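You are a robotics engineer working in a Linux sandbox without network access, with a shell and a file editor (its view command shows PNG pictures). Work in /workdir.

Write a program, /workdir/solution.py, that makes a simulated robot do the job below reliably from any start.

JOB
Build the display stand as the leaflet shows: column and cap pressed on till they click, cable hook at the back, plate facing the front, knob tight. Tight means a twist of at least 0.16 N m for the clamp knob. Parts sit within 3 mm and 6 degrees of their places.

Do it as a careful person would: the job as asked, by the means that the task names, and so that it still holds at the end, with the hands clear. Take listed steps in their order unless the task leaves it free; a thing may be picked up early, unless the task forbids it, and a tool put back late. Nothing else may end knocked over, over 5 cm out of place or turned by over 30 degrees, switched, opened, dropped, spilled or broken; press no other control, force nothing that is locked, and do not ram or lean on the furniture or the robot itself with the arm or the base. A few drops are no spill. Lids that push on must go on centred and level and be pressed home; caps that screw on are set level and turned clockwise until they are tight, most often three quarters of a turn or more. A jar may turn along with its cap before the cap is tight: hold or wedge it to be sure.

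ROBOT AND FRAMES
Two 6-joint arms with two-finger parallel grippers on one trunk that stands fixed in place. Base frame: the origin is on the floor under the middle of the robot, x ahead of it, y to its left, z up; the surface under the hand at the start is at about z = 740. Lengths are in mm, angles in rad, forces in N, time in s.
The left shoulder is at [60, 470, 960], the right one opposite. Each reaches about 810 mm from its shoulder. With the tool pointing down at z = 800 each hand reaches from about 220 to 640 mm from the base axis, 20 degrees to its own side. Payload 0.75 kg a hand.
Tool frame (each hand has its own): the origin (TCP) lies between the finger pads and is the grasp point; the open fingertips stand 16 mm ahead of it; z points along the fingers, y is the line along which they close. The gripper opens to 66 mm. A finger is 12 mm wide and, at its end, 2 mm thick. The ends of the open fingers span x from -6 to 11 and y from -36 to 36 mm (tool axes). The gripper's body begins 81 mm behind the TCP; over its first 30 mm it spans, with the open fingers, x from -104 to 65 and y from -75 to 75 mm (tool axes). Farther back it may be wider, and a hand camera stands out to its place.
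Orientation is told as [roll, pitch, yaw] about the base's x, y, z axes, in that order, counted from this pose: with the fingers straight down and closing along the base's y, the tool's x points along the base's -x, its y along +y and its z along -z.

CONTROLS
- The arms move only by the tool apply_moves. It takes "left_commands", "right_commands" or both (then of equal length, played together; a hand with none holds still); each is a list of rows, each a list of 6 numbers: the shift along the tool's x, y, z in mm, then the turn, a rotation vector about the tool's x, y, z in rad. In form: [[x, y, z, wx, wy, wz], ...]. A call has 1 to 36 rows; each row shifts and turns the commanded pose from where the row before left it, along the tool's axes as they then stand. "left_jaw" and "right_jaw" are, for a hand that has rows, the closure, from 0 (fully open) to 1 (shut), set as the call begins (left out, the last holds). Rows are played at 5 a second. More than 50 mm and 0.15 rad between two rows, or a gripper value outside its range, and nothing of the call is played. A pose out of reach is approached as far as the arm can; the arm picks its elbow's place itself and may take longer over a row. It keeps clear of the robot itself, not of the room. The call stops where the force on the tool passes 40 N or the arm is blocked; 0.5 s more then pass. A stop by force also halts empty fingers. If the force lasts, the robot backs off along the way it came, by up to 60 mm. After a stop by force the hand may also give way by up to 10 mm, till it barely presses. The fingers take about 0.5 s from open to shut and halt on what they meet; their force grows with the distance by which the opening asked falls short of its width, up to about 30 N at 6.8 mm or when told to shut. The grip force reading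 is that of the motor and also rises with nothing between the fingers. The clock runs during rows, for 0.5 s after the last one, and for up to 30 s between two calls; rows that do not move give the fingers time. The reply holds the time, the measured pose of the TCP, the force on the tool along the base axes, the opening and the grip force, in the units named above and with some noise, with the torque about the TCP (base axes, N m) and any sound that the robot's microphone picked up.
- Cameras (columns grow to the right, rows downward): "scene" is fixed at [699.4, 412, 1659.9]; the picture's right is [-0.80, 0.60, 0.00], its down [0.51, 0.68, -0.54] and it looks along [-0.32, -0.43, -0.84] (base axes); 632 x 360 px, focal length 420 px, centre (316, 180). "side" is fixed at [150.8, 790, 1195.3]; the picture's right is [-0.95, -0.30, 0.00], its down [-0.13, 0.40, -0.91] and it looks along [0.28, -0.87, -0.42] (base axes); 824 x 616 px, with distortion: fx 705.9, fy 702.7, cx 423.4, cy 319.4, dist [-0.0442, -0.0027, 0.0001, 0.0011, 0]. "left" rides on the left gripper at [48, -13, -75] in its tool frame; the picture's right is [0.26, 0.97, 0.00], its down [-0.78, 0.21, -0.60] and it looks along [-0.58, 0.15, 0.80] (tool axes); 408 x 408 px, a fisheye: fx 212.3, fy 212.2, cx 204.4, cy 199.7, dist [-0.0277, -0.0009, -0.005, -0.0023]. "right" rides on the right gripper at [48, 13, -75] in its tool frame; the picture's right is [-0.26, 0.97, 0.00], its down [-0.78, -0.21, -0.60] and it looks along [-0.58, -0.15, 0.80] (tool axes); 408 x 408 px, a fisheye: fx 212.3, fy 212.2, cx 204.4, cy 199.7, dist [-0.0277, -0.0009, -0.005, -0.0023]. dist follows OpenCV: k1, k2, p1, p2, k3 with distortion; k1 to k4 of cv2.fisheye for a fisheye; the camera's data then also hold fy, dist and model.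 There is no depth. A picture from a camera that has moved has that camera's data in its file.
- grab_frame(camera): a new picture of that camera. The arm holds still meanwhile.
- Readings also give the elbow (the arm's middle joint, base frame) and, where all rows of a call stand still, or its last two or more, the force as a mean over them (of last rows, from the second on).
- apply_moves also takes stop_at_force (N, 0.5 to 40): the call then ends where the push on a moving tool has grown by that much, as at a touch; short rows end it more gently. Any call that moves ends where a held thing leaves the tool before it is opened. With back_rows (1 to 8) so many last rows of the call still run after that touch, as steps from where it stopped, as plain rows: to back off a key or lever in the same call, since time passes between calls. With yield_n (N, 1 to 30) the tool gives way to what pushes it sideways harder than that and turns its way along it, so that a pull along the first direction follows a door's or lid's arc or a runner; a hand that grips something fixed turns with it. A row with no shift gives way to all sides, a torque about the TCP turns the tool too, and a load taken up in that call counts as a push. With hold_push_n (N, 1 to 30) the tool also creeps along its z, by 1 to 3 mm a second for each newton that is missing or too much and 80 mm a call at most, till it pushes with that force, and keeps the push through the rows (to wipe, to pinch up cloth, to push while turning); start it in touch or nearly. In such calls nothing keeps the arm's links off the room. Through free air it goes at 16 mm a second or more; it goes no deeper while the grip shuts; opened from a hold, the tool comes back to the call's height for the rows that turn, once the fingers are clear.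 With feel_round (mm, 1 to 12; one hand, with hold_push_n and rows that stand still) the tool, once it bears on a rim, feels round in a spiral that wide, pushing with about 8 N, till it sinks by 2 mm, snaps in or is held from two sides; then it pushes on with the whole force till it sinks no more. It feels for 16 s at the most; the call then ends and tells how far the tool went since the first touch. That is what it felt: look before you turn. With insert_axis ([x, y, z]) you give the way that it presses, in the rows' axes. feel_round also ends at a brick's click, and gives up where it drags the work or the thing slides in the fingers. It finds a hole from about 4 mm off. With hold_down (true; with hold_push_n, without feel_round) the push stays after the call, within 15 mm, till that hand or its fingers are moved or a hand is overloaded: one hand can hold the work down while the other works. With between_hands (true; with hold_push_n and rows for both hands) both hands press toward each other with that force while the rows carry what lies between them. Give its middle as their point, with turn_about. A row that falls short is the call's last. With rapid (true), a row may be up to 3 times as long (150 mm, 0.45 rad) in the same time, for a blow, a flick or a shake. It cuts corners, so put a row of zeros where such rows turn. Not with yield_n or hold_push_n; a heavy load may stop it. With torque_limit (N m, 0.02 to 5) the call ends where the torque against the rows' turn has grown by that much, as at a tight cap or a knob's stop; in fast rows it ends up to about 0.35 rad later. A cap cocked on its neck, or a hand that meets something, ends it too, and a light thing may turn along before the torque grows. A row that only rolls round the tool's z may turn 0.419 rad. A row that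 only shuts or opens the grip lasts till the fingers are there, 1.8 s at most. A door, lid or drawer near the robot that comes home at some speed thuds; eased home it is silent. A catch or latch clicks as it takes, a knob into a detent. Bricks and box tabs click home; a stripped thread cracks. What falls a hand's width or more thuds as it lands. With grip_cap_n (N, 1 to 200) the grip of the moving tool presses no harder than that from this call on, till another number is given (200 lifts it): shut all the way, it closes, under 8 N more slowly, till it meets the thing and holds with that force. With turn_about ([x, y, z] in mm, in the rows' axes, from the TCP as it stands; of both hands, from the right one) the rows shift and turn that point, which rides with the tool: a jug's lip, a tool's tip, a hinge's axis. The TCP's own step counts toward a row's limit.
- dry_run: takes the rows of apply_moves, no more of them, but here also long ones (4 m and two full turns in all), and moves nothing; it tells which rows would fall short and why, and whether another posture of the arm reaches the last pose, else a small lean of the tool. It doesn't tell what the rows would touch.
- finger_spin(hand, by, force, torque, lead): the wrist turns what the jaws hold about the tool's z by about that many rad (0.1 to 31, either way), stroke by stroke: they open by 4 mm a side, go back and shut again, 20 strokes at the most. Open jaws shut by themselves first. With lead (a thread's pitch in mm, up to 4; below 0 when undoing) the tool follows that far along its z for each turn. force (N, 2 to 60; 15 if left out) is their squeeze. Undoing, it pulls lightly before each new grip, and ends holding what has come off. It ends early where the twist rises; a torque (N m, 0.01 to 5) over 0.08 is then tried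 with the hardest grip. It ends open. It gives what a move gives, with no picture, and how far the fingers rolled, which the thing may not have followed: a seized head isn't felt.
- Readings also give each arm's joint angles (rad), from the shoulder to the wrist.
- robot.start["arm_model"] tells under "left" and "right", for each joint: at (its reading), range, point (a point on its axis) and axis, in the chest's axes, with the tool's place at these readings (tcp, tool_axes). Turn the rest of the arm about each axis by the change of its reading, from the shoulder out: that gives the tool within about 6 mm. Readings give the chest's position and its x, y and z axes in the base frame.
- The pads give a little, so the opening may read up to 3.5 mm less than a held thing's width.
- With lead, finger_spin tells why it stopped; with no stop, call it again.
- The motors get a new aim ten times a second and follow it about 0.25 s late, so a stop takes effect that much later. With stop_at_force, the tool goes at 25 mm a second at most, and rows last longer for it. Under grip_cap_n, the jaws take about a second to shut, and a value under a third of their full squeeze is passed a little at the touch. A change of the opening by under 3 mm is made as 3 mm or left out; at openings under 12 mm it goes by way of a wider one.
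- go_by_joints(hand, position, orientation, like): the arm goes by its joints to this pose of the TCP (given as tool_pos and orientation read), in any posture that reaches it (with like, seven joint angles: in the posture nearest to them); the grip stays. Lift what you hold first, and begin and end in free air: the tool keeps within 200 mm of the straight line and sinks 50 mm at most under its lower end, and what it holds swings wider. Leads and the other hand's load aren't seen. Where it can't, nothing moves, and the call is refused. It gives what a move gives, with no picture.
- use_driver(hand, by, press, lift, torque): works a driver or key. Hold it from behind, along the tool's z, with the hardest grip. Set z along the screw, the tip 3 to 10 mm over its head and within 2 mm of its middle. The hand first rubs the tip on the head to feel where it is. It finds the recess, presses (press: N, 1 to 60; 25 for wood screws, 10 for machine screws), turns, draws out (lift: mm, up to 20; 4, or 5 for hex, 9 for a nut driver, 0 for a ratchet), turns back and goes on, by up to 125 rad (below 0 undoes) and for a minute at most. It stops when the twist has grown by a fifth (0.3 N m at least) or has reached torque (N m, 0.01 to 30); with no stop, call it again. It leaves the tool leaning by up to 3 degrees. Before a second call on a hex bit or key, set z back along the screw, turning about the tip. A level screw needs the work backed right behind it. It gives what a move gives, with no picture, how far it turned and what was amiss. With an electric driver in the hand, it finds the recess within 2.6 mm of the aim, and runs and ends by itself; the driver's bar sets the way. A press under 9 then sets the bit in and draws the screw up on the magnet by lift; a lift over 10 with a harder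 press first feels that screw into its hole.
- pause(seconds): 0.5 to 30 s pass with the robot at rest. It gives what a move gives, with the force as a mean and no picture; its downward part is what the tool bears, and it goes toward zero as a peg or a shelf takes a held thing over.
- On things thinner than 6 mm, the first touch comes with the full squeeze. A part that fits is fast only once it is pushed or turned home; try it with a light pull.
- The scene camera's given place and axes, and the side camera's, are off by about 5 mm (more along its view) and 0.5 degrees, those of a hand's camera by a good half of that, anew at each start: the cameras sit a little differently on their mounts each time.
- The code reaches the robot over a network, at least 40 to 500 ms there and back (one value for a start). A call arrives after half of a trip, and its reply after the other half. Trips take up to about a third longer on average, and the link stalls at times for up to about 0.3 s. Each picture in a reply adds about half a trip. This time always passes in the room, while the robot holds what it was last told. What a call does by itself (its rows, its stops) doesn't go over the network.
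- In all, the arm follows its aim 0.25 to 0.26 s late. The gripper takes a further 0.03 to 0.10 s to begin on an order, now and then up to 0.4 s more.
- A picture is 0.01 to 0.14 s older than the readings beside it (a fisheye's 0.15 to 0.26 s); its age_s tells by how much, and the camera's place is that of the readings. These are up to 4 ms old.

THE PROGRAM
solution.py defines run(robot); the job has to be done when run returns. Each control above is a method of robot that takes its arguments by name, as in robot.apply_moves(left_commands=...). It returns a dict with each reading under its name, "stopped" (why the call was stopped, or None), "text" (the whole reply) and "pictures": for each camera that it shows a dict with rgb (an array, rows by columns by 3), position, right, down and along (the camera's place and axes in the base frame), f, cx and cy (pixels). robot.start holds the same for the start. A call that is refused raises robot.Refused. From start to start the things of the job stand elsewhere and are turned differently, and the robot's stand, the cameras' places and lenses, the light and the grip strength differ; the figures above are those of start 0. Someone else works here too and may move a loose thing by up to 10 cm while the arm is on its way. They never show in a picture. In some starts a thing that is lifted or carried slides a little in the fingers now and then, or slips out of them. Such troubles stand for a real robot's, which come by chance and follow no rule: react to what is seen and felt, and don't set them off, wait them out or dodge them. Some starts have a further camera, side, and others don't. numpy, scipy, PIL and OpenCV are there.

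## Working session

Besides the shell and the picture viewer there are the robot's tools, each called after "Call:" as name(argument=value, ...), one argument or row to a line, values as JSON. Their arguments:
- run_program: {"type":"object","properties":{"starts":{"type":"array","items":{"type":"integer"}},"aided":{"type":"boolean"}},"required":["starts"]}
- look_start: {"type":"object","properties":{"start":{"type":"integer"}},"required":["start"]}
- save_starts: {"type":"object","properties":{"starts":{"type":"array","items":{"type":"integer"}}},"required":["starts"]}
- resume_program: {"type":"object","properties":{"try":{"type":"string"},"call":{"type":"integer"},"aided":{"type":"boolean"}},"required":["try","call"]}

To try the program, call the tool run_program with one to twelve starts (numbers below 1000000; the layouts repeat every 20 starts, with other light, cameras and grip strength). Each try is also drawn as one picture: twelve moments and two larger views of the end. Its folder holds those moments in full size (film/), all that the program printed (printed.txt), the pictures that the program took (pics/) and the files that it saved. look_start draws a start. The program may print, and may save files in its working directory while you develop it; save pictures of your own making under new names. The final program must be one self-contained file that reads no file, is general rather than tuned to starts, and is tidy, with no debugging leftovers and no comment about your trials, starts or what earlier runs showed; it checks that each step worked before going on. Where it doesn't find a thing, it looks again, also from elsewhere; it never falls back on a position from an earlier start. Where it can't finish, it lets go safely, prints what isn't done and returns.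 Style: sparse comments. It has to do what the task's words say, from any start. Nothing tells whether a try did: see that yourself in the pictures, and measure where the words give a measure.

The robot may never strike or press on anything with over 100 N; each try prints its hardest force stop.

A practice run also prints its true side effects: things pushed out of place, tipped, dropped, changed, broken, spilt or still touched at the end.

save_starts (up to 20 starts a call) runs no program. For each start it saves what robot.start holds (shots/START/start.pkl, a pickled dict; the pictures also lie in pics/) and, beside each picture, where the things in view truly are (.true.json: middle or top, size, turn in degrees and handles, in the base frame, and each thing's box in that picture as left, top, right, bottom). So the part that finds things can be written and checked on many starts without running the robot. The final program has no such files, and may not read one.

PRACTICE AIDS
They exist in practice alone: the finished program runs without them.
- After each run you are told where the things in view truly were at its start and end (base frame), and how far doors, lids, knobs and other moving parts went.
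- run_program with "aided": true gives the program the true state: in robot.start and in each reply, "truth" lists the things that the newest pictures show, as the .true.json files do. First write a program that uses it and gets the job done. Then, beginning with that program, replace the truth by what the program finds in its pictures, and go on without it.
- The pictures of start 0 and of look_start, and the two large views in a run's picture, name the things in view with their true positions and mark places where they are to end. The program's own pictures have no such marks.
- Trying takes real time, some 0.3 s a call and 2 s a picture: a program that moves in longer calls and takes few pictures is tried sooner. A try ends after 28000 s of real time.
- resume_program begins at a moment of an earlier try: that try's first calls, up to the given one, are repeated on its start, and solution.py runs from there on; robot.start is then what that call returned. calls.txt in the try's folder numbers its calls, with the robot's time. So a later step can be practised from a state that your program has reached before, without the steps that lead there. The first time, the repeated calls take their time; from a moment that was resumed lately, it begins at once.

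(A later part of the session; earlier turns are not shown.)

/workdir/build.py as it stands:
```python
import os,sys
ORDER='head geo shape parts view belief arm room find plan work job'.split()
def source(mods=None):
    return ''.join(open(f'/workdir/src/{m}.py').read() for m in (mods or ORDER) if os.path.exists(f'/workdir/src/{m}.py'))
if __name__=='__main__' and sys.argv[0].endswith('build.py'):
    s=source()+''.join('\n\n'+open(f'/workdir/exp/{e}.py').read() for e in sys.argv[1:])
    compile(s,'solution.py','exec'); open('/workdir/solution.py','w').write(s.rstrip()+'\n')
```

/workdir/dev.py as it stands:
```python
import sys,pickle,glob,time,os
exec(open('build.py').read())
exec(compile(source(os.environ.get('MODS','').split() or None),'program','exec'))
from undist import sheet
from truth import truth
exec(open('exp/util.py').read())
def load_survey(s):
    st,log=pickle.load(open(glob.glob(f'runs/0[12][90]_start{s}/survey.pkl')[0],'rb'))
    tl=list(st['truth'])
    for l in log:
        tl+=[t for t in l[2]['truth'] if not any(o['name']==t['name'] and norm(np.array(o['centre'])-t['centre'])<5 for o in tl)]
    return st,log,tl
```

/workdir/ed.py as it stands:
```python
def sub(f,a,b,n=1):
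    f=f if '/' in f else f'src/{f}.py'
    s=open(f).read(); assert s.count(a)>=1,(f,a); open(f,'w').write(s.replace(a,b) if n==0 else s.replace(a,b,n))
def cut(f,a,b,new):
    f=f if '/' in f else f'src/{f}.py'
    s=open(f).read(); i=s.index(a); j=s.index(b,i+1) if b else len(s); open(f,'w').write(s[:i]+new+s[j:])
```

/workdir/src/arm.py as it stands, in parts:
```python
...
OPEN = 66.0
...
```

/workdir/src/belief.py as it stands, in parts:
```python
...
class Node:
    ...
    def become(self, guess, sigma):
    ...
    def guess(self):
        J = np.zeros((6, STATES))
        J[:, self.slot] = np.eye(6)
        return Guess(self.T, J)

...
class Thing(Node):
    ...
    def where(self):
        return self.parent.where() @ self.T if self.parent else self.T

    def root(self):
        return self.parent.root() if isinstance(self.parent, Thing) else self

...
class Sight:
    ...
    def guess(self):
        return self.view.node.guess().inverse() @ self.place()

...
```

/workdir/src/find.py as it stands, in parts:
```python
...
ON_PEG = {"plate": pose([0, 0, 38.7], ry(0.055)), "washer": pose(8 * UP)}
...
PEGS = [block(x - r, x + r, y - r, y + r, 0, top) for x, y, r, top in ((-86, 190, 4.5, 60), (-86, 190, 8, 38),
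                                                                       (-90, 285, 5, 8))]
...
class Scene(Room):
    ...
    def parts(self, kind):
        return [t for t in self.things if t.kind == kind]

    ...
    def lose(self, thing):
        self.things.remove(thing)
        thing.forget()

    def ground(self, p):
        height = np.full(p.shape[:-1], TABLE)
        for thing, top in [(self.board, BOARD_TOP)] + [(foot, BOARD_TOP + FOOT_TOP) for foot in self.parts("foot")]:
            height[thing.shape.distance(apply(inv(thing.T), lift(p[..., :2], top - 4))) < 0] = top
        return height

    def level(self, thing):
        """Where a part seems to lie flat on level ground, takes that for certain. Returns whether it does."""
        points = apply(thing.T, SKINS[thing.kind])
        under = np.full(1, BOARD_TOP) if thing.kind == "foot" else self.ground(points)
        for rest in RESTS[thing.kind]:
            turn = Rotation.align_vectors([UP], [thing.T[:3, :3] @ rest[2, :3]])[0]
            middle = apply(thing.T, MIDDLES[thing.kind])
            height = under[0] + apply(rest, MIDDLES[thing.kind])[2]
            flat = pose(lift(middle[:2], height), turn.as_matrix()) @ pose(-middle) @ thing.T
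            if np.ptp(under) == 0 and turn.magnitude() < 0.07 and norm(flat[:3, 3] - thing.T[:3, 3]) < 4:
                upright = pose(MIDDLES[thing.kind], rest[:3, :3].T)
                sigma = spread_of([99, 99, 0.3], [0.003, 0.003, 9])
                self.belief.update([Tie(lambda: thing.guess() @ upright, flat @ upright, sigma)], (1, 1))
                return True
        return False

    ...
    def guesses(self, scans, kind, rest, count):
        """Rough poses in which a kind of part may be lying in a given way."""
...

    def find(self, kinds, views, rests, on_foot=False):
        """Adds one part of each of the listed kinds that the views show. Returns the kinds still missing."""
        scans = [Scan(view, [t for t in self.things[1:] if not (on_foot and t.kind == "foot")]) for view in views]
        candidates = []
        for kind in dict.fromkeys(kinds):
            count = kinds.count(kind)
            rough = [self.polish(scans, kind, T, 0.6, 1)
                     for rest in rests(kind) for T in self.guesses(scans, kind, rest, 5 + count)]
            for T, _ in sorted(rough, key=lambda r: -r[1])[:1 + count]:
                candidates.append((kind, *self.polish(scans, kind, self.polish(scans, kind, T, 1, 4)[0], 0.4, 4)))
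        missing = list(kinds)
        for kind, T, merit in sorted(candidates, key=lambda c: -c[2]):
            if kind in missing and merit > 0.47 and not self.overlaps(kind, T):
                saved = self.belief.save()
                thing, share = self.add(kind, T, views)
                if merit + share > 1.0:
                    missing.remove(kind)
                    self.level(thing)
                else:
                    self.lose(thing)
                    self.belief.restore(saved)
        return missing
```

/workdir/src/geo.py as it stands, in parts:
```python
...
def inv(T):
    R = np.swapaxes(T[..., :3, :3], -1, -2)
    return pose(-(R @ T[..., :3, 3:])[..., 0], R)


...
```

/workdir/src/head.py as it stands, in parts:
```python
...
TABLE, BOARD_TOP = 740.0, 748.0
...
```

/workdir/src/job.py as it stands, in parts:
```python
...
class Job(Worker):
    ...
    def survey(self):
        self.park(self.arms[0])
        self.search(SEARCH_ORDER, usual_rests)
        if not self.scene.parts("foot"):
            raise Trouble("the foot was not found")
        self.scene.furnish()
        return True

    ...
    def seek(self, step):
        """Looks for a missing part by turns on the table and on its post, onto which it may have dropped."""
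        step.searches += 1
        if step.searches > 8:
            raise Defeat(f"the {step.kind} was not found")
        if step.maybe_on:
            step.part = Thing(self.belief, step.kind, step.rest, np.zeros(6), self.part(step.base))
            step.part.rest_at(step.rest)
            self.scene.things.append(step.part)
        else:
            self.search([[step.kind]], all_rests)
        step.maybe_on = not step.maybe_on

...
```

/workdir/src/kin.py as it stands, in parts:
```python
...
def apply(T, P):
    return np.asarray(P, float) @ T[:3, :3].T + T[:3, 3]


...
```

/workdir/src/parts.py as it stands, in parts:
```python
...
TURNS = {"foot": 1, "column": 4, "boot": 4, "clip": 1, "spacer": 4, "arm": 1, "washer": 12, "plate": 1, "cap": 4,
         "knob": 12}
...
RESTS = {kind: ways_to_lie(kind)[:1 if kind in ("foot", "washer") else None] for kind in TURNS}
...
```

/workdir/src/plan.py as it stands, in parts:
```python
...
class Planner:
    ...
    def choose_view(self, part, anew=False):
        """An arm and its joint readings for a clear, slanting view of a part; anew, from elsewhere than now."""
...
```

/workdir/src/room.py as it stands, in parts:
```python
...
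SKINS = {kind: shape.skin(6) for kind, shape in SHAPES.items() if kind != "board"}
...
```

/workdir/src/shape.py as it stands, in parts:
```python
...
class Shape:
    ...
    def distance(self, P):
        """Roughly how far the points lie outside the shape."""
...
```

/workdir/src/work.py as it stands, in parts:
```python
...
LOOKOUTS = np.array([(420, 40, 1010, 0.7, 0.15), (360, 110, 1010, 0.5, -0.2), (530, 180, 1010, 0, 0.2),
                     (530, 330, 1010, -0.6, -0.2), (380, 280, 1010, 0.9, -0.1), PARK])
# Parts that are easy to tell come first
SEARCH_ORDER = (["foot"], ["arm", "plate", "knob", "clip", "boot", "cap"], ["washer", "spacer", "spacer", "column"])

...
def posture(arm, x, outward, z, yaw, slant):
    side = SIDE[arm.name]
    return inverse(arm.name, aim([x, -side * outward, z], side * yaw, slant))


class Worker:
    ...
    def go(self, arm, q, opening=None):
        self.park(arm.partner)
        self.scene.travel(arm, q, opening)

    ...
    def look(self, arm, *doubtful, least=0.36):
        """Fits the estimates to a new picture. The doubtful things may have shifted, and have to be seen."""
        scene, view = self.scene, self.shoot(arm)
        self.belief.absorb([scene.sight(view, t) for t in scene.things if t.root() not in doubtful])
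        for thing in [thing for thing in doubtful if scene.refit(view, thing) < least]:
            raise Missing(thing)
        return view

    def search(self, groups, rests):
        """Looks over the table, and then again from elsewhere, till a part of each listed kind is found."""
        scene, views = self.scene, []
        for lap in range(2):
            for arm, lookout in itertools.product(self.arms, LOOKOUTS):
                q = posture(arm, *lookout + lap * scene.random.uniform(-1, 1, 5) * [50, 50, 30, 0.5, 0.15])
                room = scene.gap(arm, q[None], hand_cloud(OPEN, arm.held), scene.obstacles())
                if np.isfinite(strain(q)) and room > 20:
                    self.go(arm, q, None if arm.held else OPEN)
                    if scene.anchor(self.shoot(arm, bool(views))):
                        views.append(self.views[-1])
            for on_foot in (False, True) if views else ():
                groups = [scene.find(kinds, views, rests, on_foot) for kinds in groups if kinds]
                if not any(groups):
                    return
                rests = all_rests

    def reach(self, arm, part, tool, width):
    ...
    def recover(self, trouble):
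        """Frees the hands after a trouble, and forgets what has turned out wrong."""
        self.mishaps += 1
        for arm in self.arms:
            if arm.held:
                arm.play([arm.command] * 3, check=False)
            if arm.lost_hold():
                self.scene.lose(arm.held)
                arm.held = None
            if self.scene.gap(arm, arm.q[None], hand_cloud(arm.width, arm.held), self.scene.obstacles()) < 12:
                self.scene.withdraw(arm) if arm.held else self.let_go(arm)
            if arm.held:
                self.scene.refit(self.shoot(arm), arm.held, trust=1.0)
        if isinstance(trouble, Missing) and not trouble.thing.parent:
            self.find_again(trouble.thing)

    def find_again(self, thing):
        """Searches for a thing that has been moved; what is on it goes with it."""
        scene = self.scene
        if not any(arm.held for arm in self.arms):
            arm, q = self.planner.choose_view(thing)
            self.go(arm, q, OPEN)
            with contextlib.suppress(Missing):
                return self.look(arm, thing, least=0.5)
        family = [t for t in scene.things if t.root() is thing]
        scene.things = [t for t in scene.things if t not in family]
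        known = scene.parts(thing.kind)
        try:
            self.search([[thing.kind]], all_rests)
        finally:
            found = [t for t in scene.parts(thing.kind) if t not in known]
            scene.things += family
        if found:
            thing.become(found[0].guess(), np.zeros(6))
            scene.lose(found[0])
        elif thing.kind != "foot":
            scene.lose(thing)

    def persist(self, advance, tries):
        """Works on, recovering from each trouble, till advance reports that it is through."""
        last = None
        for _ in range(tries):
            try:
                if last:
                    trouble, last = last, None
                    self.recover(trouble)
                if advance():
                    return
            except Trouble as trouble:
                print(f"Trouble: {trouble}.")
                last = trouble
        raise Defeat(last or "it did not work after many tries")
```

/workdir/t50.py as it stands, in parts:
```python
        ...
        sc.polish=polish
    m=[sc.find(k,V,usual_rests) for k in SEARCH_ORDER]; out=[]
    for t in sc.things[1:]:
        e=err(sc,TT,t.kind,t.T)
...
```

```bash
cd /workdir; cp -r src old/src_0745; cat ed.py; python3 - <<'EOF'
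from ed import *
sub('find','''    def ground(self, p):
        height = np.full(p.shape[:-1], TABLE)
''','''    def ground(self, p):
        height = np.full(p.shape[:-1], TABLE)
''')
sub('find','''    def level(self, thing):
        """Where a part seems to lie flat on level ground, takes that for certain. Returns whether it does."""
        points = apply(thing.T, SKINS[thing.kind])
        under = np.full(1, BOARD_TOP) if thing.kind == "foot" else self.ground(points)
        for rest in RESTS[thing.kind]:
''','''    def footing(self, thing):
        """The heights of the ground under a part, how far the part seems to be over it, and whether it is on a peg."""
        points = apply(thing.T, SKINS[thing.kind])
        under = np.full(1, BOARD_TOP) if thing.kind == "foot" else self.ground(points)
        pegs = PEGS if thing.kind in ON_PEG else []
        on_peg = any(peg.distance(apply(inv(self.board.T), points)).min() < 2 for peg in pegs)
        return under, (points[:, 2] - under).min(), on_peg

    def level(self, thing):
        """Where a part seems to lie flat on level ground, takes that for certain. Returns whether it does."""
        under, _, on_peg = self.footing(thing)
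        for rest in [] if on_peg else RESTS[thing.kind]:
''')
sub('find','''    def find(self, kinds, views, rests, on_foot=False):''','''    def find(self, kinds, views, rests, least, on_foot):''')
sub('find','''self.guesses(scans, kind, rest, 5 + count)]''','''self.guesses(scans, kind, rest, 7 + count)]''')
sub('find','''                if merit + share > 1.0:
''','''                _, height, on_peg = self.footing(thing)
                if merit + share - 0.03 * np.clip(abs(height - 4 * on_peg) - 4, 0, 12) > least:
''')
sub('work','''    def search(self, groups, rests):
        """Looks over the table, and then again from elsewhere, till a part of each listed kind is found."""
        scene, views = self.scene, []
        for lap in range(2):
            for arm, lookout in itertools.product(self.arms, LOOKOUTS):
                q = posture(arm, *lookout + lap * scene.random.uniform(-1, 1, 5) * [50, 50, 30, 0.5, 0.15])
''','''    def search(self, kinds, rests=all_rests):
        """Looks over the table, and then again from elsewhere, till a part of each listed kind is found."""
        scene, views = self.scene, []
        groups = [[kind for kind in kinds if kind in group] for group in SEARCH_ORDER]
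        for elsewhere in (self.mishaps > 2, True):
            for arm, lookout in itertools.product(self.arms, LOOKOUTS):
                q = posture(arm, *lookout + elsewhere * scene.random.uniform(-1, 1, 5) * [50, 50, 30, 0.5, 0.15])
''')
sub('work','''            for on_foot in (False, True) if views else ():
                groups = [scene.find(kinds, views, rests, on_foot) for kinds in groups if kinds]
                if not any(groups):
                    return
                rests = all_rests
''','''            for options in ((rests, 1.25, False), (rests, 1.0, False), (all_rests, 1.0, True)) if views else ():
                groups = [scene.find(group, views, *options) for group in groups if group]
                if not any(groups):
                    return
            rests = all_rests
''')
sub('work','''SEARCH_ORDER = (["foot"], ["arm", "plate", "knob", "clip", "boot", "cap"], ["washer", "spacer", "spacer", "column"])''',
'''SEARCH_ORDER = (["foot"], ["arm", "plate", "knob", "clip", "boot", "cap"], ["washer", "spacer", "column"])''')
cut('work','''        if isinstance(trouble, Missing) and not trouble.thing.parent:''','''    def persist(self''','''        if isinstance(trouble, Missing) and not trouble.thing.parent:
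            self.find_again(trouble.thing)
        if trouble and self.mishaps % 4 == 0 and not any(arm.held for arm in self.arms):
            # Loose parts may have been mistaken for each other.
            self.search_anew([t for t in self.scene.things[1:] if not t.parent and t.kind != "foot"])

    def find_again(self, thing):
        """Looks for a thing that has been moved: first where it was, then all over the table."""
        if not any(arm.held for arm in self.arms):
            arm, q = self.planner.choose_view(thing)
            self.go(arm, q, OPEN)
            with contextlib.suppress(Missing):
                return self.look(arm, thing, least=0.5)
        self.search_anew([thing])

    def search_anew(self, things):
        """Replaces things by those that a search finds. The foot is moved instead, with all that is on it."""
        scene, fixtures = self.scene, self.scene.fixtures
        scene.fixtures = fixtures + [(t.shape, t.where()) for t in scene.things if t.root() in things]
        stand = [t for t in scene.things if t.root() in things and t.root().kind == "foot"]
        scene.things = [t for t in scene.things if t not in stand]
        for thing in [t for t in things if t not in stand]:
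            scene.lose(thing)
        try:
            if things:
                self.search([thing.kind for thing in things])
        finally:
            for found in scene.parts("foot") if stand else ():
                stand[0].root().become(found.guess(), np.zeros(6))
                scene.lose(found)
            scene.things, scene.fixtures = scene.things + stand, fixtures

''')
sub('job','''        self.search(SEARCH_ORDER, usual_rests)
''','''        missing = [kind for kind in TURNS for _ in range(len(self.scene.parts(kind)), 1 + (kind == "spacer"))]
        self.search(missing, usual_rests)
''')
sub('job','''            self.search([[step.kind]], all_rests)''','''            self.search([step.kind])''')
EOF
grep -n "find_again" -B2 -A28 src/work.py | sed -n 1,70p
```

```text
def sub(f,a,b,n=1):
    f=f if '/' in f else f'src/{f}.py'
    s=open(f).read(); assert s.count(a)>=1,(f,a); open(f,'w').write(s.replace(a,b) if n==0 else s.replace(a,b,n))
def cut(f,a,b,new):
    f=f if '/' in f else f'src/{f}.py'
    s=open(f).read(); i=s.index(a); j=s.index(b,i+1) if b else len(s); open(f,'w').write(s[:i]+new+s[j:])
174-                self.scene.refit(self.shoot(arm), arm.held, trust=1.0)
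175-        if isinstance(trouble, Missing) and not trouble.thing.parent:
176:            self.find_again(trouble.thing)
177-        if trouble and self.mishaps % 4 == 0 and not any(arm.held for arm in self.arms):
178-            # Loose parts may have been mistaken for each other.
179-            self.search_anew([t for t in self.scene.things[1:] if not t.parent and t.kind != "foot"])
180-
181:    def find_again(self, thing):
182-        """Looks for a thing that has been moved: first where it was, then all over the table."""
183-        if not any(arm.held for arm in self.arms):
184-            arm, q = self.planner.choose_view(thing)
185-            self.go(arm, q, OPEN)
186-            with contextlib.suppress(Missing):
187-                return self.look(arm, thing, least=0.5)
188-        self.search_anew([thing])
189-
190-    def search_anew(self, things):
191-        """Replaces things by those that a search finds. The foot is moved instead, with all that is on it."""
192-        scene, fixtures = self.scene, self.scene.fixtures
193-        scene.fixtures = fixtures + [(t.shape, t.where()) for t in scene.things if t.root() in things]
194-        stand = [t for t in scene.things if t.root() in things and t.root().kind == "foot"]
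195-        scene.things = [t for t in scene.things if t not in stand]
196-        for thing in [t for t in things if t not in stand]:
197-            scene.lose(thing)
198-        try:
199-            if things:
200-                self.search([thing.kind for thing in things])
201-        finally:
202-            for found in scene.parts("foot") if stand else ():
203-                stand[0].root().become(found.guess(), np.zeros(6))
204-                scene.lose(found)
205-            scene.things, scene.fixtures = scene.things + stand, fixtures
206-
207-    def persist(self, advance, tries):
208-        """Works on, recovering from each trouble, till advance reports that it is through."""
209-        last = None
```

```bash
cd /workdir; python3 - <<'EOF'
from ed import *
sub('./t50.py',"    m=[sc.find(k,V,usual_rests) for k in SEARCH_ORDER]; out=[]\n","""    groups=[list(g)+['spacer']*('spacer' in g) for g in SEARCH_ORDER]; m=[]; out=[]
    for options in ((usual_rests,1.25,False),(usual_rests,1.0,False),(all_rests,1.0,True)):
        groups=[sc.find(g,V,*options) for g in groups if g]; m.append(sum(groups,[]))
        if not any(groups): break
""")
EOF
(V=1 python3 t50.py 79 94 93 90 87 80 20 21 22 23 24 25 26 27 28 29 > o1.txt 2>&1 &  V=1 python3 t50.py 99 81 82 83 85 88 30 31 32 33 34 35 36 37 38 39 > o2.txt 2>&1; wait); cat o1.txt o2.txt | grep -v "^   add"; cat > t51.py <<'EOF'
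import re,collections
D=collections.defaultdict(list)
for f in('o1.txt','o2.txt'):
    for l in open(f):
        m=re.match(r'   add (\w+) err ([\d.]+) rate \[(.*)\] merit ([\d.]+) share ([\d.]+) clear ([-\d.]+) lean (\d+)',l)
        if m:
            k,e,r,me,sh,c,le=m.groups(); r=[float(x) for x in r.split()]
            if float(e)>8: print('FALSE',k,e,'Q %.2f'%(float(me)+float(sh)),'clear',c,'colour',r[1],'lean',le)
            else: D[k].append((float(me)+float(sh),float(c),r[1]))
for k,v in D.items(): print(k,len(v),'Q',sorted(round(x[0],2) for x in v)[:5],'clear',min(x[1] for x in v),max(x[1] for x in v),'colour',min(x[2] for x in v))
EOF
python3 t51.py
```

```text
79 12 [['washer'], []]  20s
94 12 [['washer', 'column'], []] column:3.8/t90 washer:3.8/t0 20s
93 12 [['washer'], []] spacer:3.0/t15 washer:4.6/t0 17s
90 12 [['plate', 'clip', 'washer', 'spacer'], []] washer:4.4/t0 21s
87 11 [['plate', 'washer', 'column'], []] washer:3.6/t0 24s
80 12 [['washer'], []]  22s
20 12 [['washer'], []]  19s
21 12 [['arm', 'boot', 'washer'], []]  23s
22 12 [['column'], []] spacer:3.5/t9 23s
23 12 [['column', 'spacer'], []] spacer:3.3/t10 column:11.6/t90 24s
24 12 [[]]  16s
25 12 [['column'], []] washer:3.4/t0 23s
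26 12 [['column'], []]  27s
27 11 [['washer', 'column', 'spacer'], []]  27s
28 12 [['column'], []]  25s
29 11 [['washer'], []]  20s
99 11 [['washer'], []] washer:4.5/t0 22s
81 12 [['boot', 'washer', 'column'], []]  23s
82 12 [['column'], []]  20s
83 12 [['column'], []]  20s
85 12 [[]]  20s
88 12 [['clip', 'washer', 'column'], []]  30s
30 12 [['washer'], []] washer:3.2/t0 18s
31 12 [[]]  18s
32 12 [['clip', 'boot', 'washer', 'column', 'spacer'], []] spacer:4.3/t12 27s
33 12 [['washer', 'spacer'], []] spacer:3.1/t15 washer:4.2/t0 18s
34 12 [['washer'], []] column:3.8/t90 18s
35 12 [['boot', 'washer'], []]  22s
36 12 [[]]  22s
37 12 [['washer', 'column'], []]  27s
38 12 [['washer', 'column'], []]  23s
39 11 [['clip', 'washer', 'spacer', 'column', 'spacer'], []] washer:3.7/t0 26s
FALSE clip 18.7 Q 0.95 clear -1.9 colour 0.38 lean 2
FALSE spacer 93.9 Q 0.96 clear -22.1 colour 0.27 lean 17
FALSE boot 259.9 Q 1.06 clear 1.4 colour 0.23 lean 13
FALSE arm 693.5 Q 0.85 clear -3.5 colour 0.15 lean 6
FALSE column 11.8 Q 1.01 clear -4.6 colour 0.86 lean 89
FALSE column 11.6 Q 1.01 clear -3.4 colour 0.86 lean 89
FALSE column 12.9 Q 0.93 clear -2.6 colour 0.84 lean 90
FALSE column 280.0 Q 0.90 clear -21.0 colour 0.9 lean 90
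FALSE washer 774.1 Q 0.78 clear 10.7 colour 0.78 lean 5
FALSE washer 779.6 Q 0.74 clear 9.1 colour 0.74 lean 8
FALSE boot 257.2 Q 1.06 clear 5.8 colour 0.31 lean 9
FALSE spacer 164.8 Q 1.03 clear -11.2 colour 0.92 lean 10
FALSE washer 776.9 Q 0.77 clear 9.3 colour 0.69 lean 9
FALSE boot 306.3 Q 1.14 clear 8.2 colour 0.28 lean 7
FALSE clip 27.4 Q 1.00 clear -1.0 colour 0.4 lean 1
foot 32 Q [1.52, 1.52, 1.53, 1.54, 1.54] clear -2.2 -0.1 colour 0.68
cap 32 Q [1.38, 1.39, 1.41, 1.42, 1.43] clear -2.3 0.0 colour 0.71
knob 32 Q [1.43, 1.44, 1.45, 1.46, 1.47] clear -2.3 -0.4 colour 0.62
boot 36 Q [1.16, 1.17, 1.2, 1.2, 1.23] clear -3.0 0.3 colour 0.64
clip 36 Q [1.12, 1.16, 1.16, 1.18, 1.23] clear -3.1 -0.2 colour 0.44
arm 33 Q [1.18, 1.18, 1.27, 1.3, 1.32] clear -1.3 0.1 colour 0.64
plate 34 Q [1.22, 1.23, 1.24, 1.26, 1.26] clear -0.1 3.2 colour 0.32
spacer 72 Q [0.95, 1.07, 1.13, 1.18, 1.2] clear -9.2 0.6 colour 0.76
column 52 Q [0.92, 0.93, 1.05, 1.05, 1.05] clear -5.1 1.6 colour 0.65
washer 53 Q [1.02, 1.03, 1.03, 1.07, 1.07] clear 2.3 6.8 colour 0.49
```

```bash
cd /workdir; python3 build.py && python3 unused.py; awk 'length>120' solution.py | wc -l; python3 build.py util ck dbg
```

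```text
unused arg floor X
unused arg measure spread
unused arg measure fresh
undefined set()
0
```

Call:
run_program(
  starts=[79,100,101,103,105,108,109,116,117,114,113,119],
  aided=true,
)

```text
start 79: the program ran to its end; ended at 858 s after 410 calls; force stops 0; side effects: none; picture: runs/032_start79/film.png
truly, at the start (base frame, mm): display stand foot middle [535.0, -99.0, 776.0], turned -88.0 degrees; column boot middle [646.0, 57.0, 758.0], turned -171.0 degrees; cable clip middle [512.0, 49.0, 755.0], turned 81.0 degrees; height spacer middle [538.0, 290.0, 757.0], turned -99.0 degrees; height spacer middle [397.0, 206.0, 765.0], turned 105.0 degrees; stand arm middle [435.0, -320.0, 787.0], turned 177.0 degrees; swivel washer middle [635.0, -380.0, 758.0], turned -88.0 degrees; mounting plate middle [609.0, -286.0, 799.0], turned -88.0 degrees; stand column middle [619.0, 175.0, 848.0], turned -88.0 degrees; clamp knob middle [555.0, -383.0, 756.0], turned -88.0 degrees; column cap middle [428.0, 67.0, 757.0], turned -88.0 degrees; cream parts board middle [535.0, -99.0, 774.0], turned -88.0 degrees
truly, at the end (base frame, mm): display stand foot middle [465.0, -84.0, 776.0], turned -71.0 degrees; column boot middle [517.0, -67.0, 772.0], turned -160.0 degrees; cable clip middle [530.0, -62.0, 789.0], turned -71.0 degrees; height spacer middle [517.0, -67.0, 813.0], turned -71.0 degrees; height spacer middle [517.0, -66.0, 848.0], turned -161.0 degrees; stand arm middle [488.0, -76.0, 905.0], turned -71.0 degrees; swivel washer middle [450.0, -89.0, 902.0], turned 12.0 degrees; mounting plate middle [433.0, -96.0, 916.0], turned -69.0 degrees; stand column middle [517.0, -67.0, 862.0], turned -161.0 degrees; clamp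 knob middle [449.0, -90.0, 939.0], turned -75.0 degrees; column cap middle [517.0, -67.0, 963.0], turned -72.0 degrees; cream parts board middle [535.0, -98.0, 774.0], turned -88.0 degrees
.8 0.1 0.1 0.8]
[382]     grip 0 -> 30.7
[383]     roll 4.50 to 2.10 twist 0.11 w 30.7 None
[384]     grip 40 -> 39.7
[385]     roll -4.50 to -2.37 twist -0.02 w 39.7 None
[386]         learn r short [-1.  1. -5.  0.  1. -5.] side [-1.   0.1  1.   1.  -1.  -1. ] bias [-1. -2. -3.  2.  0. -1.] lag [ 6. 15.  7.  3.  3.  4.]
[386]     settle 0.8 in 1 calls [-0.6 0.2 1.0 -0.1 -0.1 0.2]
[387]     grip 0 -> 29.6
[388]     roll 4.50 to 2.10 twist 0.1 w 29.6 None
[389]     grip 40 -> 39.7
[390]     roll -4.50 to -2.38 twist -0.03 w 39.7 None
[391]         learn r short [ 1.  2. -8.  1.  8. -3.] side [ 1. -1.  1.  1. -1. -1.] bias [-0. -1. -6.  2.  2. -2.] lag [ 6. 15.  7.  3.  3.  4.]
[391]     settle 0.8 in 1 calls [0.5 0.3 1.0 0.1 0.1 0.2]
[392]     grip 0 -> 29.0
[393]     roll 4.50 to 2.09 twist 0.08 w 28.7 None
[394]     grip 40 -> 39.7
[395]     roll -4.49 to -2.38 twist -0.02 w 39.7 None
[396]         learn r short [-0.  1. -3. -1.  2. -7.] side [-0.7  1.  -1.  -1.   1.  -1. ] bias [-0. -1. -6.  2.  2. -3.] lag [ 6. 15.  7.  3.  3.  4.]
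[396]     settle 0.4 in 1 calls [-0.3 -0.1 0.4 0.0 -0.0 0.4]
[397]     grip 0 -> 30.4
[398]    >> stopped in row 17 (right hand): the torque grew by the amount asked; the commanded pose is now the measured one
[398]     roll 4.50 to -0.41 twist -0.09 w 30.4 stopped in row 17 (right hand): the torque grew by the amount asked; the commanded pose is now the measured one
[400]     roll 0.05 to -0.39 twist 0.33 w 30.4 None
[401]     roll 0.03 to -0.36 twist 0.35 w 30.4 None
[401]     twist_home True -0.36 twist 0.35
[403]     grip 44 -> 44.4
[403]     withdraw right
[404] == knob real 2911 sim 838
[406]         learn r short [ -0. -19.  -2.   1.  -2.   1.] side [-1. -1.  1.  1. -1. -1.] bias [ -1. -18.  -8.   2.   1.  -2.] lag [ 6. 15.  7.  3.  3.  4.]
[407]     refit foot 0.85 moved [0.4 -0.1 -0.2 0.0 -0.0 0.1]
[407]     seen on post knob 1.00 (70.3,-0.1,65.4 y0.0 t0.3) true[449.0, -90.0, 939.0] y-165 t2 mine[449. -93. 939.]
[408]         learn r short [-1. -0.  1.  3. -2.  3.] side [ 1. -1.  1. -1. -1.  1.] bias [ -2. -18.  -7.   4.  -0.  -1.] lag [ 6. 15.  7.  3.  3.  4.]
[409]     refit foot 0.86 moved [-0.3 -0.1 -0.0 0.0 -0.0 -0.0]
[409]     seen on post plate 1.00 (69.7,0.2,39.1 y2.5 t1.9) true[433.0, -96.0, 916.0] y-159 t3 mine[434. -99. 916.]
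The knob is on.
[410]         learn r short [ 1. 16. -2. -2. -3. -3.] side [-1. -1.  1. -1.  1.  1.] bias [-1. -4. -9.  3. -2. -2.] lag [ 6. 15.  7.  3.  3.  4.]
[410] end real 2955

start 100: the program ran to its end; ended at 1253 s after 558 calls; force stops 0; side effects: none; picture: runs/032_start100/film.png
truly, at the start (base frame, mm): display stand foot middle [402.0, -68.0, 776.0], turned -7.0 degrees; column boot middle [535.0, 130.0, 758.0], turned -90.0 degrees; cable clip middle [433.0, 117.0, 755.0], turned -69.0 degrees; height spacer middle [416.0, 352.0, 757.0], turned 164.0 degrees; height spacer middle [306.0, 332.0, 757.0], turned -41.0 degrees; stand arm middle [398.0, -435.0, 779.0], turned -146.0 degrees; swivel washer middle [535.0, -325.0, 758.0], turned -90.0 degrees; mounting plate middle [512.0, -230.0, 799.0], turned -90.0 degrees; stand column middle [540.0, 230.0, 848.0], turned -90.0 degrees; clamp knob middle [437.0, -308.0, 756.0], turned 61.0 degrees; column cap middle [356.0, 153.0, 757.0], turned 5.0 degrees; cream parts board middle [445.0, -40.0, 774.0], turned -90.0 degrees; orange cloth middle [654.0, 427.0, 766.0], its own corners [[540.0, 469.0, 741.0], [680.0, 443.0, 741.0], [796.0, 349.0, 741.0], [598.0, 468.0, 800.0]], 19% lying open
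truly, at the end (base frame, mm): display stand foot middle [406.0, -65.0, 776.0], turned -5.0 degrees; column boot middle [411.0, -9.0, 772.0], turned 175.0 degrees; cable clip middle [412.0, 4.0, 789.0], turned -4.0 degrees; height spacer middle [411.0, -10.0, 813.0], turned -5.0 degrees; height spacer middle [410.0, -9.0, 848.0], turned 176.0 degrees; stand arm middle [408.0, -40.0, 905.0], turned -5.0 degrees; swivel washer middle [405.0, -80.0, 902.0], turned -36.0 degrees; mounting plate middle [404.0, -98.0, 916.0], turned -5.0 degrees; stand column middle [411.0, -10.0, 862.0], turned 175.0 degrees; clamp knob middle [405.0, -82.0, 939.0], turned 86.0 degrees; column cap middle [411.0, -10.0, 963.0], turned -6.0 degrees; cream parts board middle [445.0, -40.0, 774.0], turned -90.0 degrees
-5.   0.] lag [ 6. 14.  8.  4.  2.  5.]
[535]     settle 0.9 in 3 calls [0.7 0.6 0.5 0.4 0.0 -0.5]
[537]     grip 16 -> 16.3
[537]     withdraw right
[538] == knob real 3547 sim 1206
[539]         learn r short [ 2.  1.  1.  5.  4. -1.] side [ 1. -1.  1. -1. -1. -1.] bias [ -0. -18.  -9.   1.  -2.  -0.] lag [ 6. 13.  8.  4.  2.  5.]
[540]     refit foot 0.92 moved [-0.1 0.1 -0.0 0.0 -0.0 -0.1]
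[540]     seen on post knob 1.00 (70.1,0.1,65.5 y-0.0 t0.4) true[406.0, -82.0, 940.0] y-245 t2 mine[403. -84. 939.]
[541]         learn r short [-1. -3. -2.  5.  5. -6.] side [ 1.   1.  -0.5 -0.7 -1.  -1. ] bias [ -0. -20.  -9.   1.   1.  -4.] lag [ 6. 13.  8.  4.  2.  5.]
[542]     refit foot 0.91 moved [0.2 0.2 0.0 0.1 0.1 0.1]
[543]         learn r short [ 1.  2. -7.  0.  3.  6.] side [ 0.  1. -1.  1.  1. -1.] bias [ -0. -19. -14.   1.   3.  -1.] lag [ 6. 13.  8.  4.  2.  5.]
[544]     refit foot 0.92 moved [-0.2 -0.1 0.0 -0.0 -0.0 -0.1]
[545]         learn r short [ 2. -0.  1.  0. -4.  3.] side [ 0.6  1.  -1.   1.   1.   1. ] bias [ -0. -19. -14.   1.   1.   0.] lag [ 6. 13.  8.  4.  2.  5.]
[545]     settle 1.5 in 0 calls [0.3 1.4 -0.1 -0.2 -0.2 -0.0]
[546]     grip 0 -> 28.9
[547]    >> stopped in row 18 (right hand): the torque grew by the amount asked; the commanded pose is now the measured one
[547]     roll 4.50 to -0.26 twist -0.34 w 28.5 stopped in row 18 (right hand): the torque grew by the amount asked; the commanded pose is now the measured one
[549]     roll 0.05 to -0.24 twist 0.42 w 28.5 None
[549]     twist_home True -0.24 twist 0.42
[551]     grip 42 -> 42.5
[551]     withdraw right
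[552] == knob real 3654 sim 1235
[554]         learn r short [-0.  2.  3.  1.  1.  1.] side [ 1. -1.  1. -1. -1.  1.] bias [ -1. -18. -12.   2.   2.   1.] lag [ 6. 13.  8.  4.  2.  5.]
[555]     refit foot 0.93 moved [0.0 -0.1 -0.1 -0.0 -0.0 -0.1]
[555]     seen on post knob 1.00 (70.2,0.1,65.4 y-0.0 t0.3) true[405.0, -82.0, 939.0] y-4 t2 mine[402. -85. 939.]
[556]         learn r short [ 0.  1.  3. -5. -1.  1.] side [ 1. -1.  1. -1.  1.  1.] bias [ -0. -17.  -9.  -2.   1.   1.] lag [ 6. 13.  8.  4.  2.  5.]
[557]     refit foot 0.91 moved [-0.6 0.1 0.0 -0.0 0.0 0.1]
[557]     seen on post plate 1.00 (69.9,-0.2,40.2 y0.1 t1.5) true[404.0, -98.0, 916.0] y-95 t3 mine[ 400. -101.  917.]
The knob is on.
[558]         learn r short [-0. 14. -4.  3. -1. -3.] side [-1. -1.  1.  1.  1. -1.] bias [ -1.  -4. -12.   0.   1.  -0.] lag [ 6. 13.  8.  4.  2.  5.]
[558] end real 3696

start 101: the program ran to its end; ended at 975 s after 439 calls; force stops 0; side effects: none; picture: runs/032_start101/film.png
truly, at the start (base frame, mm): display stand foot middle [402.0, -36.0, 776.0], turned 159.0 degrees; column boot middle [573.0, 154.0, 758.0], turned 176.0 degrees; cable clip middle [419.0, 148.0, 755.0], turned -153.0 degrees; height spacer middle [398.0, 343.0, 757.0], turned -59.0 degrees; height spacer middle [283.0, 275.0, 763.0], turned -68.0 degrees; stand arm middle [337.0, -371.0, 786.0], turned 29.0 degrees; swivel washer middle [535.0, -325.0, 758.0], turned -90.0 degrees; mounting plate middle [512.0, -230.0, 799.0], turned -90.0 degrees; stand column middle [540.0, 230.0, 848.0], turned -90.0 degrees; clamp knob middle [444.0, -345.0, 756.0], turned -176.0 degrees; column cap middle [345.0, 130.0, 757.0], turned -90.0 degrees; cream parts board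 middle [445.0, -40.0, 774.0], turned -90.0 degrees; orange cloth middle [654.0, 427.0, 766.0], its own corners [[540.0, 469.0, 741.0], [680.0, 443.0, 741.0], [796.0, 349.0, 741.0], [598.0, 468.0, 800.0]], 19% lying open; display stand leaflet middle [715.0, -40.0, 873.0], turned -90.0 degrees
truly, at the end (base frame, mm): display stand foot middle [385.0, -51.0, 776.0], turned 151.0 degrees; column boot middle [358.0, -99.0, 772.0], turned 62.0 degrees; cable clip middle [352.0, -111.0, 789.0], turned 152.0 degrees; height spacer middle [358.0, -99.0, 813.0], turned 152.0 degrees; height spacer middle [359.0, -99.0, 848.0], turned 61.0 degrees; stand arm middle [373.0, -73.0, 905.0], turned 151.0 degrees; swivel washer middle [393.0, -37.0, 902.0], turned 171.0 degrees; mounting plate middle [401.0, -21.0, 916.0], turned 150.0 degrees; stand column middle [358.0, -99.0, 862.0], turned -119.0 degrees; clamp knob middle [393.0, -36.0, 939.0], turned -168.0 degrees; column cap middle [359.0, -99.0, 963.0], turned -118.0 degrees; cream parts board middle [445.0, -40.0, 774.0], turned -90.0 degrees
  1.] bias [  0.  -5. -11.  -1.  -1.   1.] lag [ 6. 13.  6.  3.  2.  3.]
[418]         learn r short [ -3. -17.   8.   1.   1.  -6.] side [ 1.   1.  -1.   0.5 -1.  -1. ] bias [ -3. -24.  -6.  -1.   0.  -4.] lag [ 5. 13.  6.  4.  2.  4.]
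[419]     refit foot 0.89 moved [0.0 -0.4 -0.0 -0.0 -0.0 0.2]
[420]         learn r short [  3.   6. -11.   2.   1.   4.] side [-0.6  1.  -1.  -0.3  1.  -1. ] bias [ -3. -20. -14.  -1.   1.  -3.] lag [ 5. 13.  6.  4.  2.  4.]
[421]     refit foot 0.90 moved [-0.1 -0.2 0.0 -0.0 0.0 0.0]
[422]         learn r short [ 1.  3.  6.  1. -7.  3.] side [ 1.   1.  -1.  -0.1  1.   1. ] bias [ -2. -17. -10.  -1.  -3.  -1.] lag [ 5. 13.  6.  4.  2.  4.]
[423]         learn r short [ 0.  0. -6.  1.  9.  1.] side [ 1.   0.7  1.  -0.  -1.   1. ] bias [ -2. -17. -13.  -1.   1.  -1.] lag [ 5. 13.  6.  4.  2.  4.]
[423]     settle 1.2 in 1 calls [0.7 -0.2 1.7 0.2 0.3 -0.1]
[424]     grip 0 -> 29.1
[425]    >> stopped in row 16 (right hand): the torque grew by the amount asked; the commanded pose is now the measured one
[425]     roll 4.50 to -0.42 twist -0.21 w 28.8 stopped in row 16 (right hand): the torque grew by the amount asked; the commanded pose is now the measured one
[427]     roll 0.05 to -0.40 twist 0.34 w 28.8 None
[428]     roll 0.03 to -0.37 twist 0.24 w 28.8 None
[429]     roll 0.03 to -0.34 twist 0.38 w 28.8 None
[429]     twist_home True -0.34 twist 0.38
[431]     grip 43 -> 42.8
[431]     withdraw right
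[432] == knob real 3108 sim 949
[434]         learn r short [ 3. -1. -2. -0.  2.  6.] side [-1. -1.  1.  1. -1.  1.] bias [  2. -18. -15.  -1.   2.   3.] lag [ 5. 13.  6.  4.  2.  4.]
[435]     refit foot 0.87 moved [-0.1 0.2 0.1 0.0 0.0 -0.1]
[435]     seen on post knob 1.00 (69.8,0.2,66.7 y-0.0 t0.3) true[393.0, -36.0, 939.0] y-258 t2 mine[389. -36. 940.]
[436]         learn r short [ 6. 14. 10.  0. -5.  1.] side [-1. -1.  1. -1.  1.  1.] bias [ 7. -6. -6. -1. -2.  3.] lag [ 5. 13.  6.  4.  2.  4.]
[437]         learn l short [  2. -15.  -0.  -6.  -6.   2.] side [ 1.   1.  -1.   0.4 -1.  -1. ] bias [  2. -17. -11.  -1.  -4.   2.] lag [ 6. 12.  6.  3.  2.  3.]
[438]     refit foot 0.90 moved [0.1 0.2 -0.0 0.0 -0.0 -0.1]
[438]     seen on post plate 1.00 (69.8,-0.1,39.3 y-1.0 t1.6) true[401.0, -21.0, 916.0] y60 t3 mine[398. -21. 916.]
The knob is on.
[439]         learn l short [-2. 16. -2. -3.  6. -4.] side [-1.  -1.   1.  -0.5  1.   1. ] bias [ -0.  -4. -12.  -1.  -1.   0.] lag [ 7. 11.  6.  3.  2.  3.]
[439] end real 3160

start 103: the program ran to its end; ended at 930 s after 416 calls; force stops 0; side effects: none; picture: runs/032_start103/film.png
truly, at the start (base frame, mm): display stand foot middle [413.0, -63.0, 776.0], turned -171.0 degrees; column boot middle [540.0, 102.0, 758.0], turned 171.0 degrees; cable clip middle [437.0, 148.0, 755.0], turned -81.0 degrees; height spacer middle [288.0, 279.0, 763.0], turned -97.0 degrees; height spacer middle [431.0, 270.0, 765.0], turned 49.0 degrees; stand arm middle [378.0, -419.0, 779.0], turned 86.0 degrees; swivel washer middle [535.0, -325.0, 758.0], turned -90.0 degrees; mounting plate middle [512.0, -230.0, 799.0], turned -90.0 degrees; stand column middle [526.0, 247.0, 766.0], turned 155.0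 degrees; clamp knob middle [447.0, -293.0, 756.0], turned 14.0 degrees; column cap middle [332.0, 137.0, 757.0], turned -18.0 degrees; cream parts board middle [445.0, -40.0, 774.0], turned -90.0 degrees; orange cloth middle [654.0, 427.0, 766.0], its own corners [[540.0, 469.0, 741.0], [680.0, 443.0, 741.0], [796.0, 349.0, 741.0], [598.0, 468.0, 800.0]], 19% lying open; display stand leaflet middle [719.0, -49.0, 873.0], turned -90.0 degrees
truly, at the end (base frame, mm): display stand foot middle [377.0, -48.0, 776.0], turned 166.0 degrees; column boot middle [363.0, -101.0, 772.0], turned 166.0 degrees; cable clip middle [360.0, -114.0, 789.0], turned 166.0 degrees; height spacer middle [363.0, -101.0, 813.0], turned 76.0 degrees; height spacer middle [364.0, -101.0, 848.0], turned 76.0 degrees; stand arm middle [371.0, -72.0, 905.0], turned 166.0 degrees; swivel washer middle [380.0, -32.0, 902.0], turned -66.0 degrees; mounting plate middle [385.0, -15.0, 916.0], turned 164.0 degrees; stand column middle [363.0, -101.0, 862.0], turned 76.0 degrees; clamp knob middle [381.0, -31.0, 939.0], turned 43.0 degrees; column cap middle [363.0, -101.0, 963.0], turned -14.0 degrees; cream parts board middle [445.0, -40.0, 774.0], turned -90.0 degrees
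 2. -2. -1.  2.  5. -3.] side [ 1.   0.5  1.   1.  -1.  -1. ] bias [ 1. -3.  3. -3.  1. -3.] lag [ 4. 11.  8.  3.  3.  4.]
[396]     refit foot 0.84 moved [0.1 -0.1 -0.0 0.0 -0.0 0.0]
[396]     seen on post knob 1.00 (70.0,-0.1,65.5 y-0.0 t0.4) true[380.0, -31.0, 940.0] y70 t2 mine[383. -29. 938.]
[397]         learn l short [  4.  18. -16. -18.  10.  10.] side [-1. -1.  1.  1.  1.  1.] bias [  4.  13. -11. -13.   8.   2.] lag [ 4. 11.  8.  3.  3.  4.]
[398]         learn r short [  4. -16.  -6.   1.  -7.  -0.] side [ 1.   1.  -1.  -0.3 -1.  -1. ] bias [ -0. -17. -14.   1.  -3.  -1.] lag [ 5. 14.  8.  4.  2.  4.]
[399]     refit foot 0.88 moved [-0.2 -0.2 0.1 -0.0 0.0 0.0]
[400]         learn r short [-2. -1.  1.  1.  2.  3.] side [ 1.   1.  -1.   1.   1.   0.4] bias [ -2. -18. -13.   2.  -2.  -1.] lag [ 5. 14.  8.  4.  2.  4.]
[401]     refit foot 0.87 moved [1.3 -1.0 -0.1 0.0 -0.0 0.1]
[402]         learn r short [-0. -5.  6. -1. -1.  2.] side [-1.   1.  -1.   1.   1.   0.9] bias [ -2. -21.  -8.   1.  -3.  -1.] lag [ 5. 14.  7.  4.  2.  4.]
[402]     settle 1.0 in 0 calls [0.4 -0.8 0.9 0.0 -0.0 -0.1]
[403]     grip 0 -> 29.2
[404]    >> stopped in row 18 (right hand): the torque grew by the amount asked; the commanded pose is now the measured one
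[404]     roll 4.50 to -0.27 twist -0.16 w 28.8 stopped in row 18 (right hand): the torque grew by the amount asked; the commanded pose is now the measured one
[406]     roll 0.05 to -0.24 twist 0.31 w 28.8 None
[407]     roll 0.03 to -0.23 twist 0.6 w 28.8 None
[407]     twist_home True -0.23 twist 0.6
[409]     grip 43 -> 42.4
[409]     withdraw right
[410] == knob real 2936 sim 911
[412]         learn r short [ 0.  1. -1. -4.  0.  2.] side [-1.  -0.5  1.   1.  -1.   1. ] bias [ -2. -21.  -9.  -1.  -3.  -0.] lag [ 5. 14.  7.  4.  2.  4.]
[413]     refit foot 0.83 moved [-0.1 0.8 0.0 0.0 0.0 -0.1]
[413]     seen on post knob 1.00 (69.9,0.2,66.7 y-0.0 t0.1) true[381.0, -31.0, 939.0] y-47 t2 mine[383. -29. 940.]
[414]         learn r short [ 2. -3.  1.  0.  3.  1.] side [-1.  1.  1. -1. -1.  1.] bias [  0. -24.  -8.  -1.  -1.   1.] lag [ 5. 14.  7.  4.  2.  4.]
[415]     refit foot 0.83 moved [-0.5 0.2 -0.0 0.0 0.0 -0.2]
[415]     seen on post plate 1.00 (69.9,0.3,40.3 y-2.0 t1.3) true[385.0, -15.0, 916.0] y74 t3 mine[388. -12. 916.]
The knob is on.
[416]         learn r short [ 1. 20.  5. -1. -0.  3.] side [-1. -1.  1.  1.  1. -1.] bias [ 1. -8. -4. -2. -1.  3.] lag [ 5. 13.  7.  4.  2.  4.]
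[416] end real 2977

start 105: the program ran to its end; ended at 1013 s after 455 calls; force stops 0; side effects: none; picture: runs/032_start105/film.png
truly, at the start (base frame, mm): display stand foot middle [477.0, -10.0, 776.0], turned 116.0 degrees; column boot middle [300.0, -64.0, 758.0], turned 93.0 degrees; cable clip middle [296.0, 25.0, 756.0], turned -25.0 degrees; height spacer middle [432.0, 288.0, 765.0], turned -109.0 degrees; height spacer middle [342.0, 289.0, 765.0], turned -34.0 degrees; stand arm middle [351.0, -361.0, 786.0], turned -124.0 degrees; swivel washer middle [528.0, -315.0, 758.0], turned -91.0 degrees; mounting plate middle [507.0, -219.0, 799.0], turned -91.0 degrees; stand column middle [556.0, 210.0, 766.0], turned 4.0 degrees; clamp knob middle [448.0, -313.0, 756.0], turned -91.0 degrees; column cap middle [355.0, 167.0, 757.0], turned -133.0 degrees; cream parts board middle [443.0, -28.0, 774.0], turned -91.0 degrees; display stand leaflet middle [715.0, -40.0, 873.0], turned -90.0 degrees; orange cloth middle [654.0, 427.0, 766.0], its own corners [[540.0, 469.0, 741.0], [680.0, 443.0, 741.0], [796.0, 349.0, 741.0], [598.0, 468.0, 800.0]], 19% lying open
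truly, at the end (base frame, mm): display stand foot middle [400.0, -82.0, 776.0], turned 129.0 degrees; column boot middle [357.0, -117.0, 772.0], turned 128.0 degrees; cable clip middle [346.0, -125.0, 789.0], turned 128.0 degrees; height spacer middle [357.0, -116.0, 813.0], turned -51.0 degrees; height spacer middle [357.0, -117.0, 848.0], turned 39.0 degrees; stand arm middle [381.0, -98.0, 905.0], turned 129.0 degrees; swivel washer middle [412.0, -72.0, 902.0], turned -79.0 degrees; mounting plate middle [426.0, -60.0, 916.0], turned 130.0 degrees; stand column middle [357.0, -116.0, 862.0], turned 39.0 degrees; clamp knob middle [413.0, -71.0, 939.0], turned -70.0 degrees; column cap middle [357.0, -116.0, 963.0], turned -50.0 degrees; cream parts board middle [443.0, -28.0, 774.0], turned -91.0 degrees
 knob real 3124 sim 959
[435]         learn l short [ -1.   8. -17.   2.   5.   6.] side [ 1. -1. -1. -1. -1. -1.] bias [  5.  -3. -10. -14.   5.   6.] lag [ 5. 11.  8.  3.  3.  5.]
[436]     refit foot 0.86 moved [0.2 0.2 -0.0 0.0 -0.0 0.0]
[436]     seen on post knob 1.00 (70.3,0.0,66.8 y-0.0 t0.2) true[413.0, -71.0, 939.0] y-50 t2 mine[413. -69. 939.]
[437]         learn l short [ 17.  14. -10. -13.  15.  20.] side [-1. -1.  1.  1.  1.  1.] bias [ 21.   9. -19. -22.  15.  17.] lag [ 4. 11.  8.  3.  3.  5.]
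[438]         learn r short [ -4. -17.   2.   1.  -1.  -4.] side [ 1.  1. -1. -1. -1. -1.] bias [ -3. -23.  -6.  -1.  -4.  -2.] lag [ 5. 14.  9.  3.  2.  4.]
[439]     refit foot 0.91 moved [-0.0 -0.3 0.0 -0.0 -0.0 0.1]
[440]         learn r short [ 2.  3. -7.  0.  2.  1.] side [-1.  1. -1.  1.  1. -1.] bias [ -1. -20. -12.  -0.  -3.  -1.] lag [ 5. 15.  9.  3.  2.  4.]
[441]     refit foot 0.90 moved [-0.0 -0.1 0.0 0.0 -0.0 0.0]
[442]         learn r short [ 2.  1. -1.  2. -1.  3.] side [-0.2  1.  -1.   1.   1.  -0.1] bias [ -1. -20. -13.   1.  -3.  -1.] lag [ 5. 15.  9.  3.  2.  4.]
[442]     settle 1.4 in 0 calls [0.3 1.3 -0.1 -0.2 -0.0 -0.1]
[443]     grip 0 -> 29.5
[444]    >> stopped in row 16 (right hand): the torque grew by the amount asked; the commanded pose is now the measured one
[444]     roll 4.50 to -0.50 twist -0.06 w 29.2 stopped in row 16 (right hand): the torque grew by the amount asked; the commanded pose is now the measured one
[446]     roll 0.05 to -0.49 twist 0.69 w 29.2 None
[446]     twist_home True -0.49 twist 0.69
[448]     grip 43 -> 43.2
[448]     withdraw right
[449] == knob real 3217 sim 992
[451]         learn r short [ 3. -2.  9. -2.  1.  2.] side [-1. -1.  1.  1. -1. -1.] bias [  2. -22.  -5.  -1.  -3.  -0.] lag [ 5. 15.  9.  3.  2.  4.]
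[452]     refit foot 0.90 moved [0.2 0.4 0.1 -0.0 0.0 -0.1]
[452]     seen on post knob 1.00 (70.0,-0.0,66.9 y0.0 t0.1) true[413.0, -71.0, 939.0] y-160 t2 mine[413. -70. 940.]
[453]         learn r short [-1. -7.  4.  3.  1. -1.] side [-1.  1. -1.  1.  1. -1.] bias [  1. -28.  -2.   1.  -2.  -1.] lag [ 5. 14.  9.  3.  2.  4.]
[454]     refit foot 0.90 moved [-0.6 -0.3 -0.1 -0.0 -0.0 0.2]
[454]     seen on post plate 1.00 (69.9,0.2,39.4 y1.0 t1.3) true[426.0, -60.0, 916.0] y40 t3 mine[426. -58. 916.]
The knob is on.
[455]         learn r short [ 1. 20. -4.  1.  3.  1.] side [-1. -1.  1. -1. -1.  1.] bias [  2. -11.  -5.   1.   0.  -0.] lag [ 5. 13.  9.  3.  2.  4.]
[455] end real 3265

start 108: the program ran to its end; ended at 761 s after 354 calls; force stops 0; side effects: none; picture: runs/032_start108/film.png
truly, at the start (base frame, mm): display stand foot middle [445.0, -40.0, 776.0], turned -90.0 degrees; column boot middle [535.0, 130.0, 758.0], turned -90.0 degrees; cable clip middle [439.0, 130.0, 755.0], turned -90.0 degrees; height spacer middle [422.0, 332.0, 757.0], turned 176.0 degrees; height spacer middle [327.0, 368.0, 757.0], turned 24.0 degrees; stand arm middle [277.0, -249.0, 785.0], turned 174.0 degrees; swivel washer middle [535.0, -325.0, 758.0], turned -90.0 degrees; mounting plate middle [512.0, -230.0, 799.0], turned -90.0 degrees; stand column middle [543.0, 195.0, 766.0], turned -4.0 degrees; clamp knob middle [455.0, -325.0, 756.0], turned -90.0 degrees; column cap middle [330.0, 165.0, 757.0], turned 48.0 degrees; cream parts board middle [445.0, -40.0, 774.0], turned -90.0 degrees; display stand leaflet middle [720.0, -66.0, 873.0], turned -90.0 degrees; orange cloth middle [654.0, 427.0, 766.0], its own corners [[540.0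, 469.0, 741.0], [680.0, 443.0, 741.0], [796.0, 349.0, 741.0], [598.0, 468.0, 800.0]], 19% lying open
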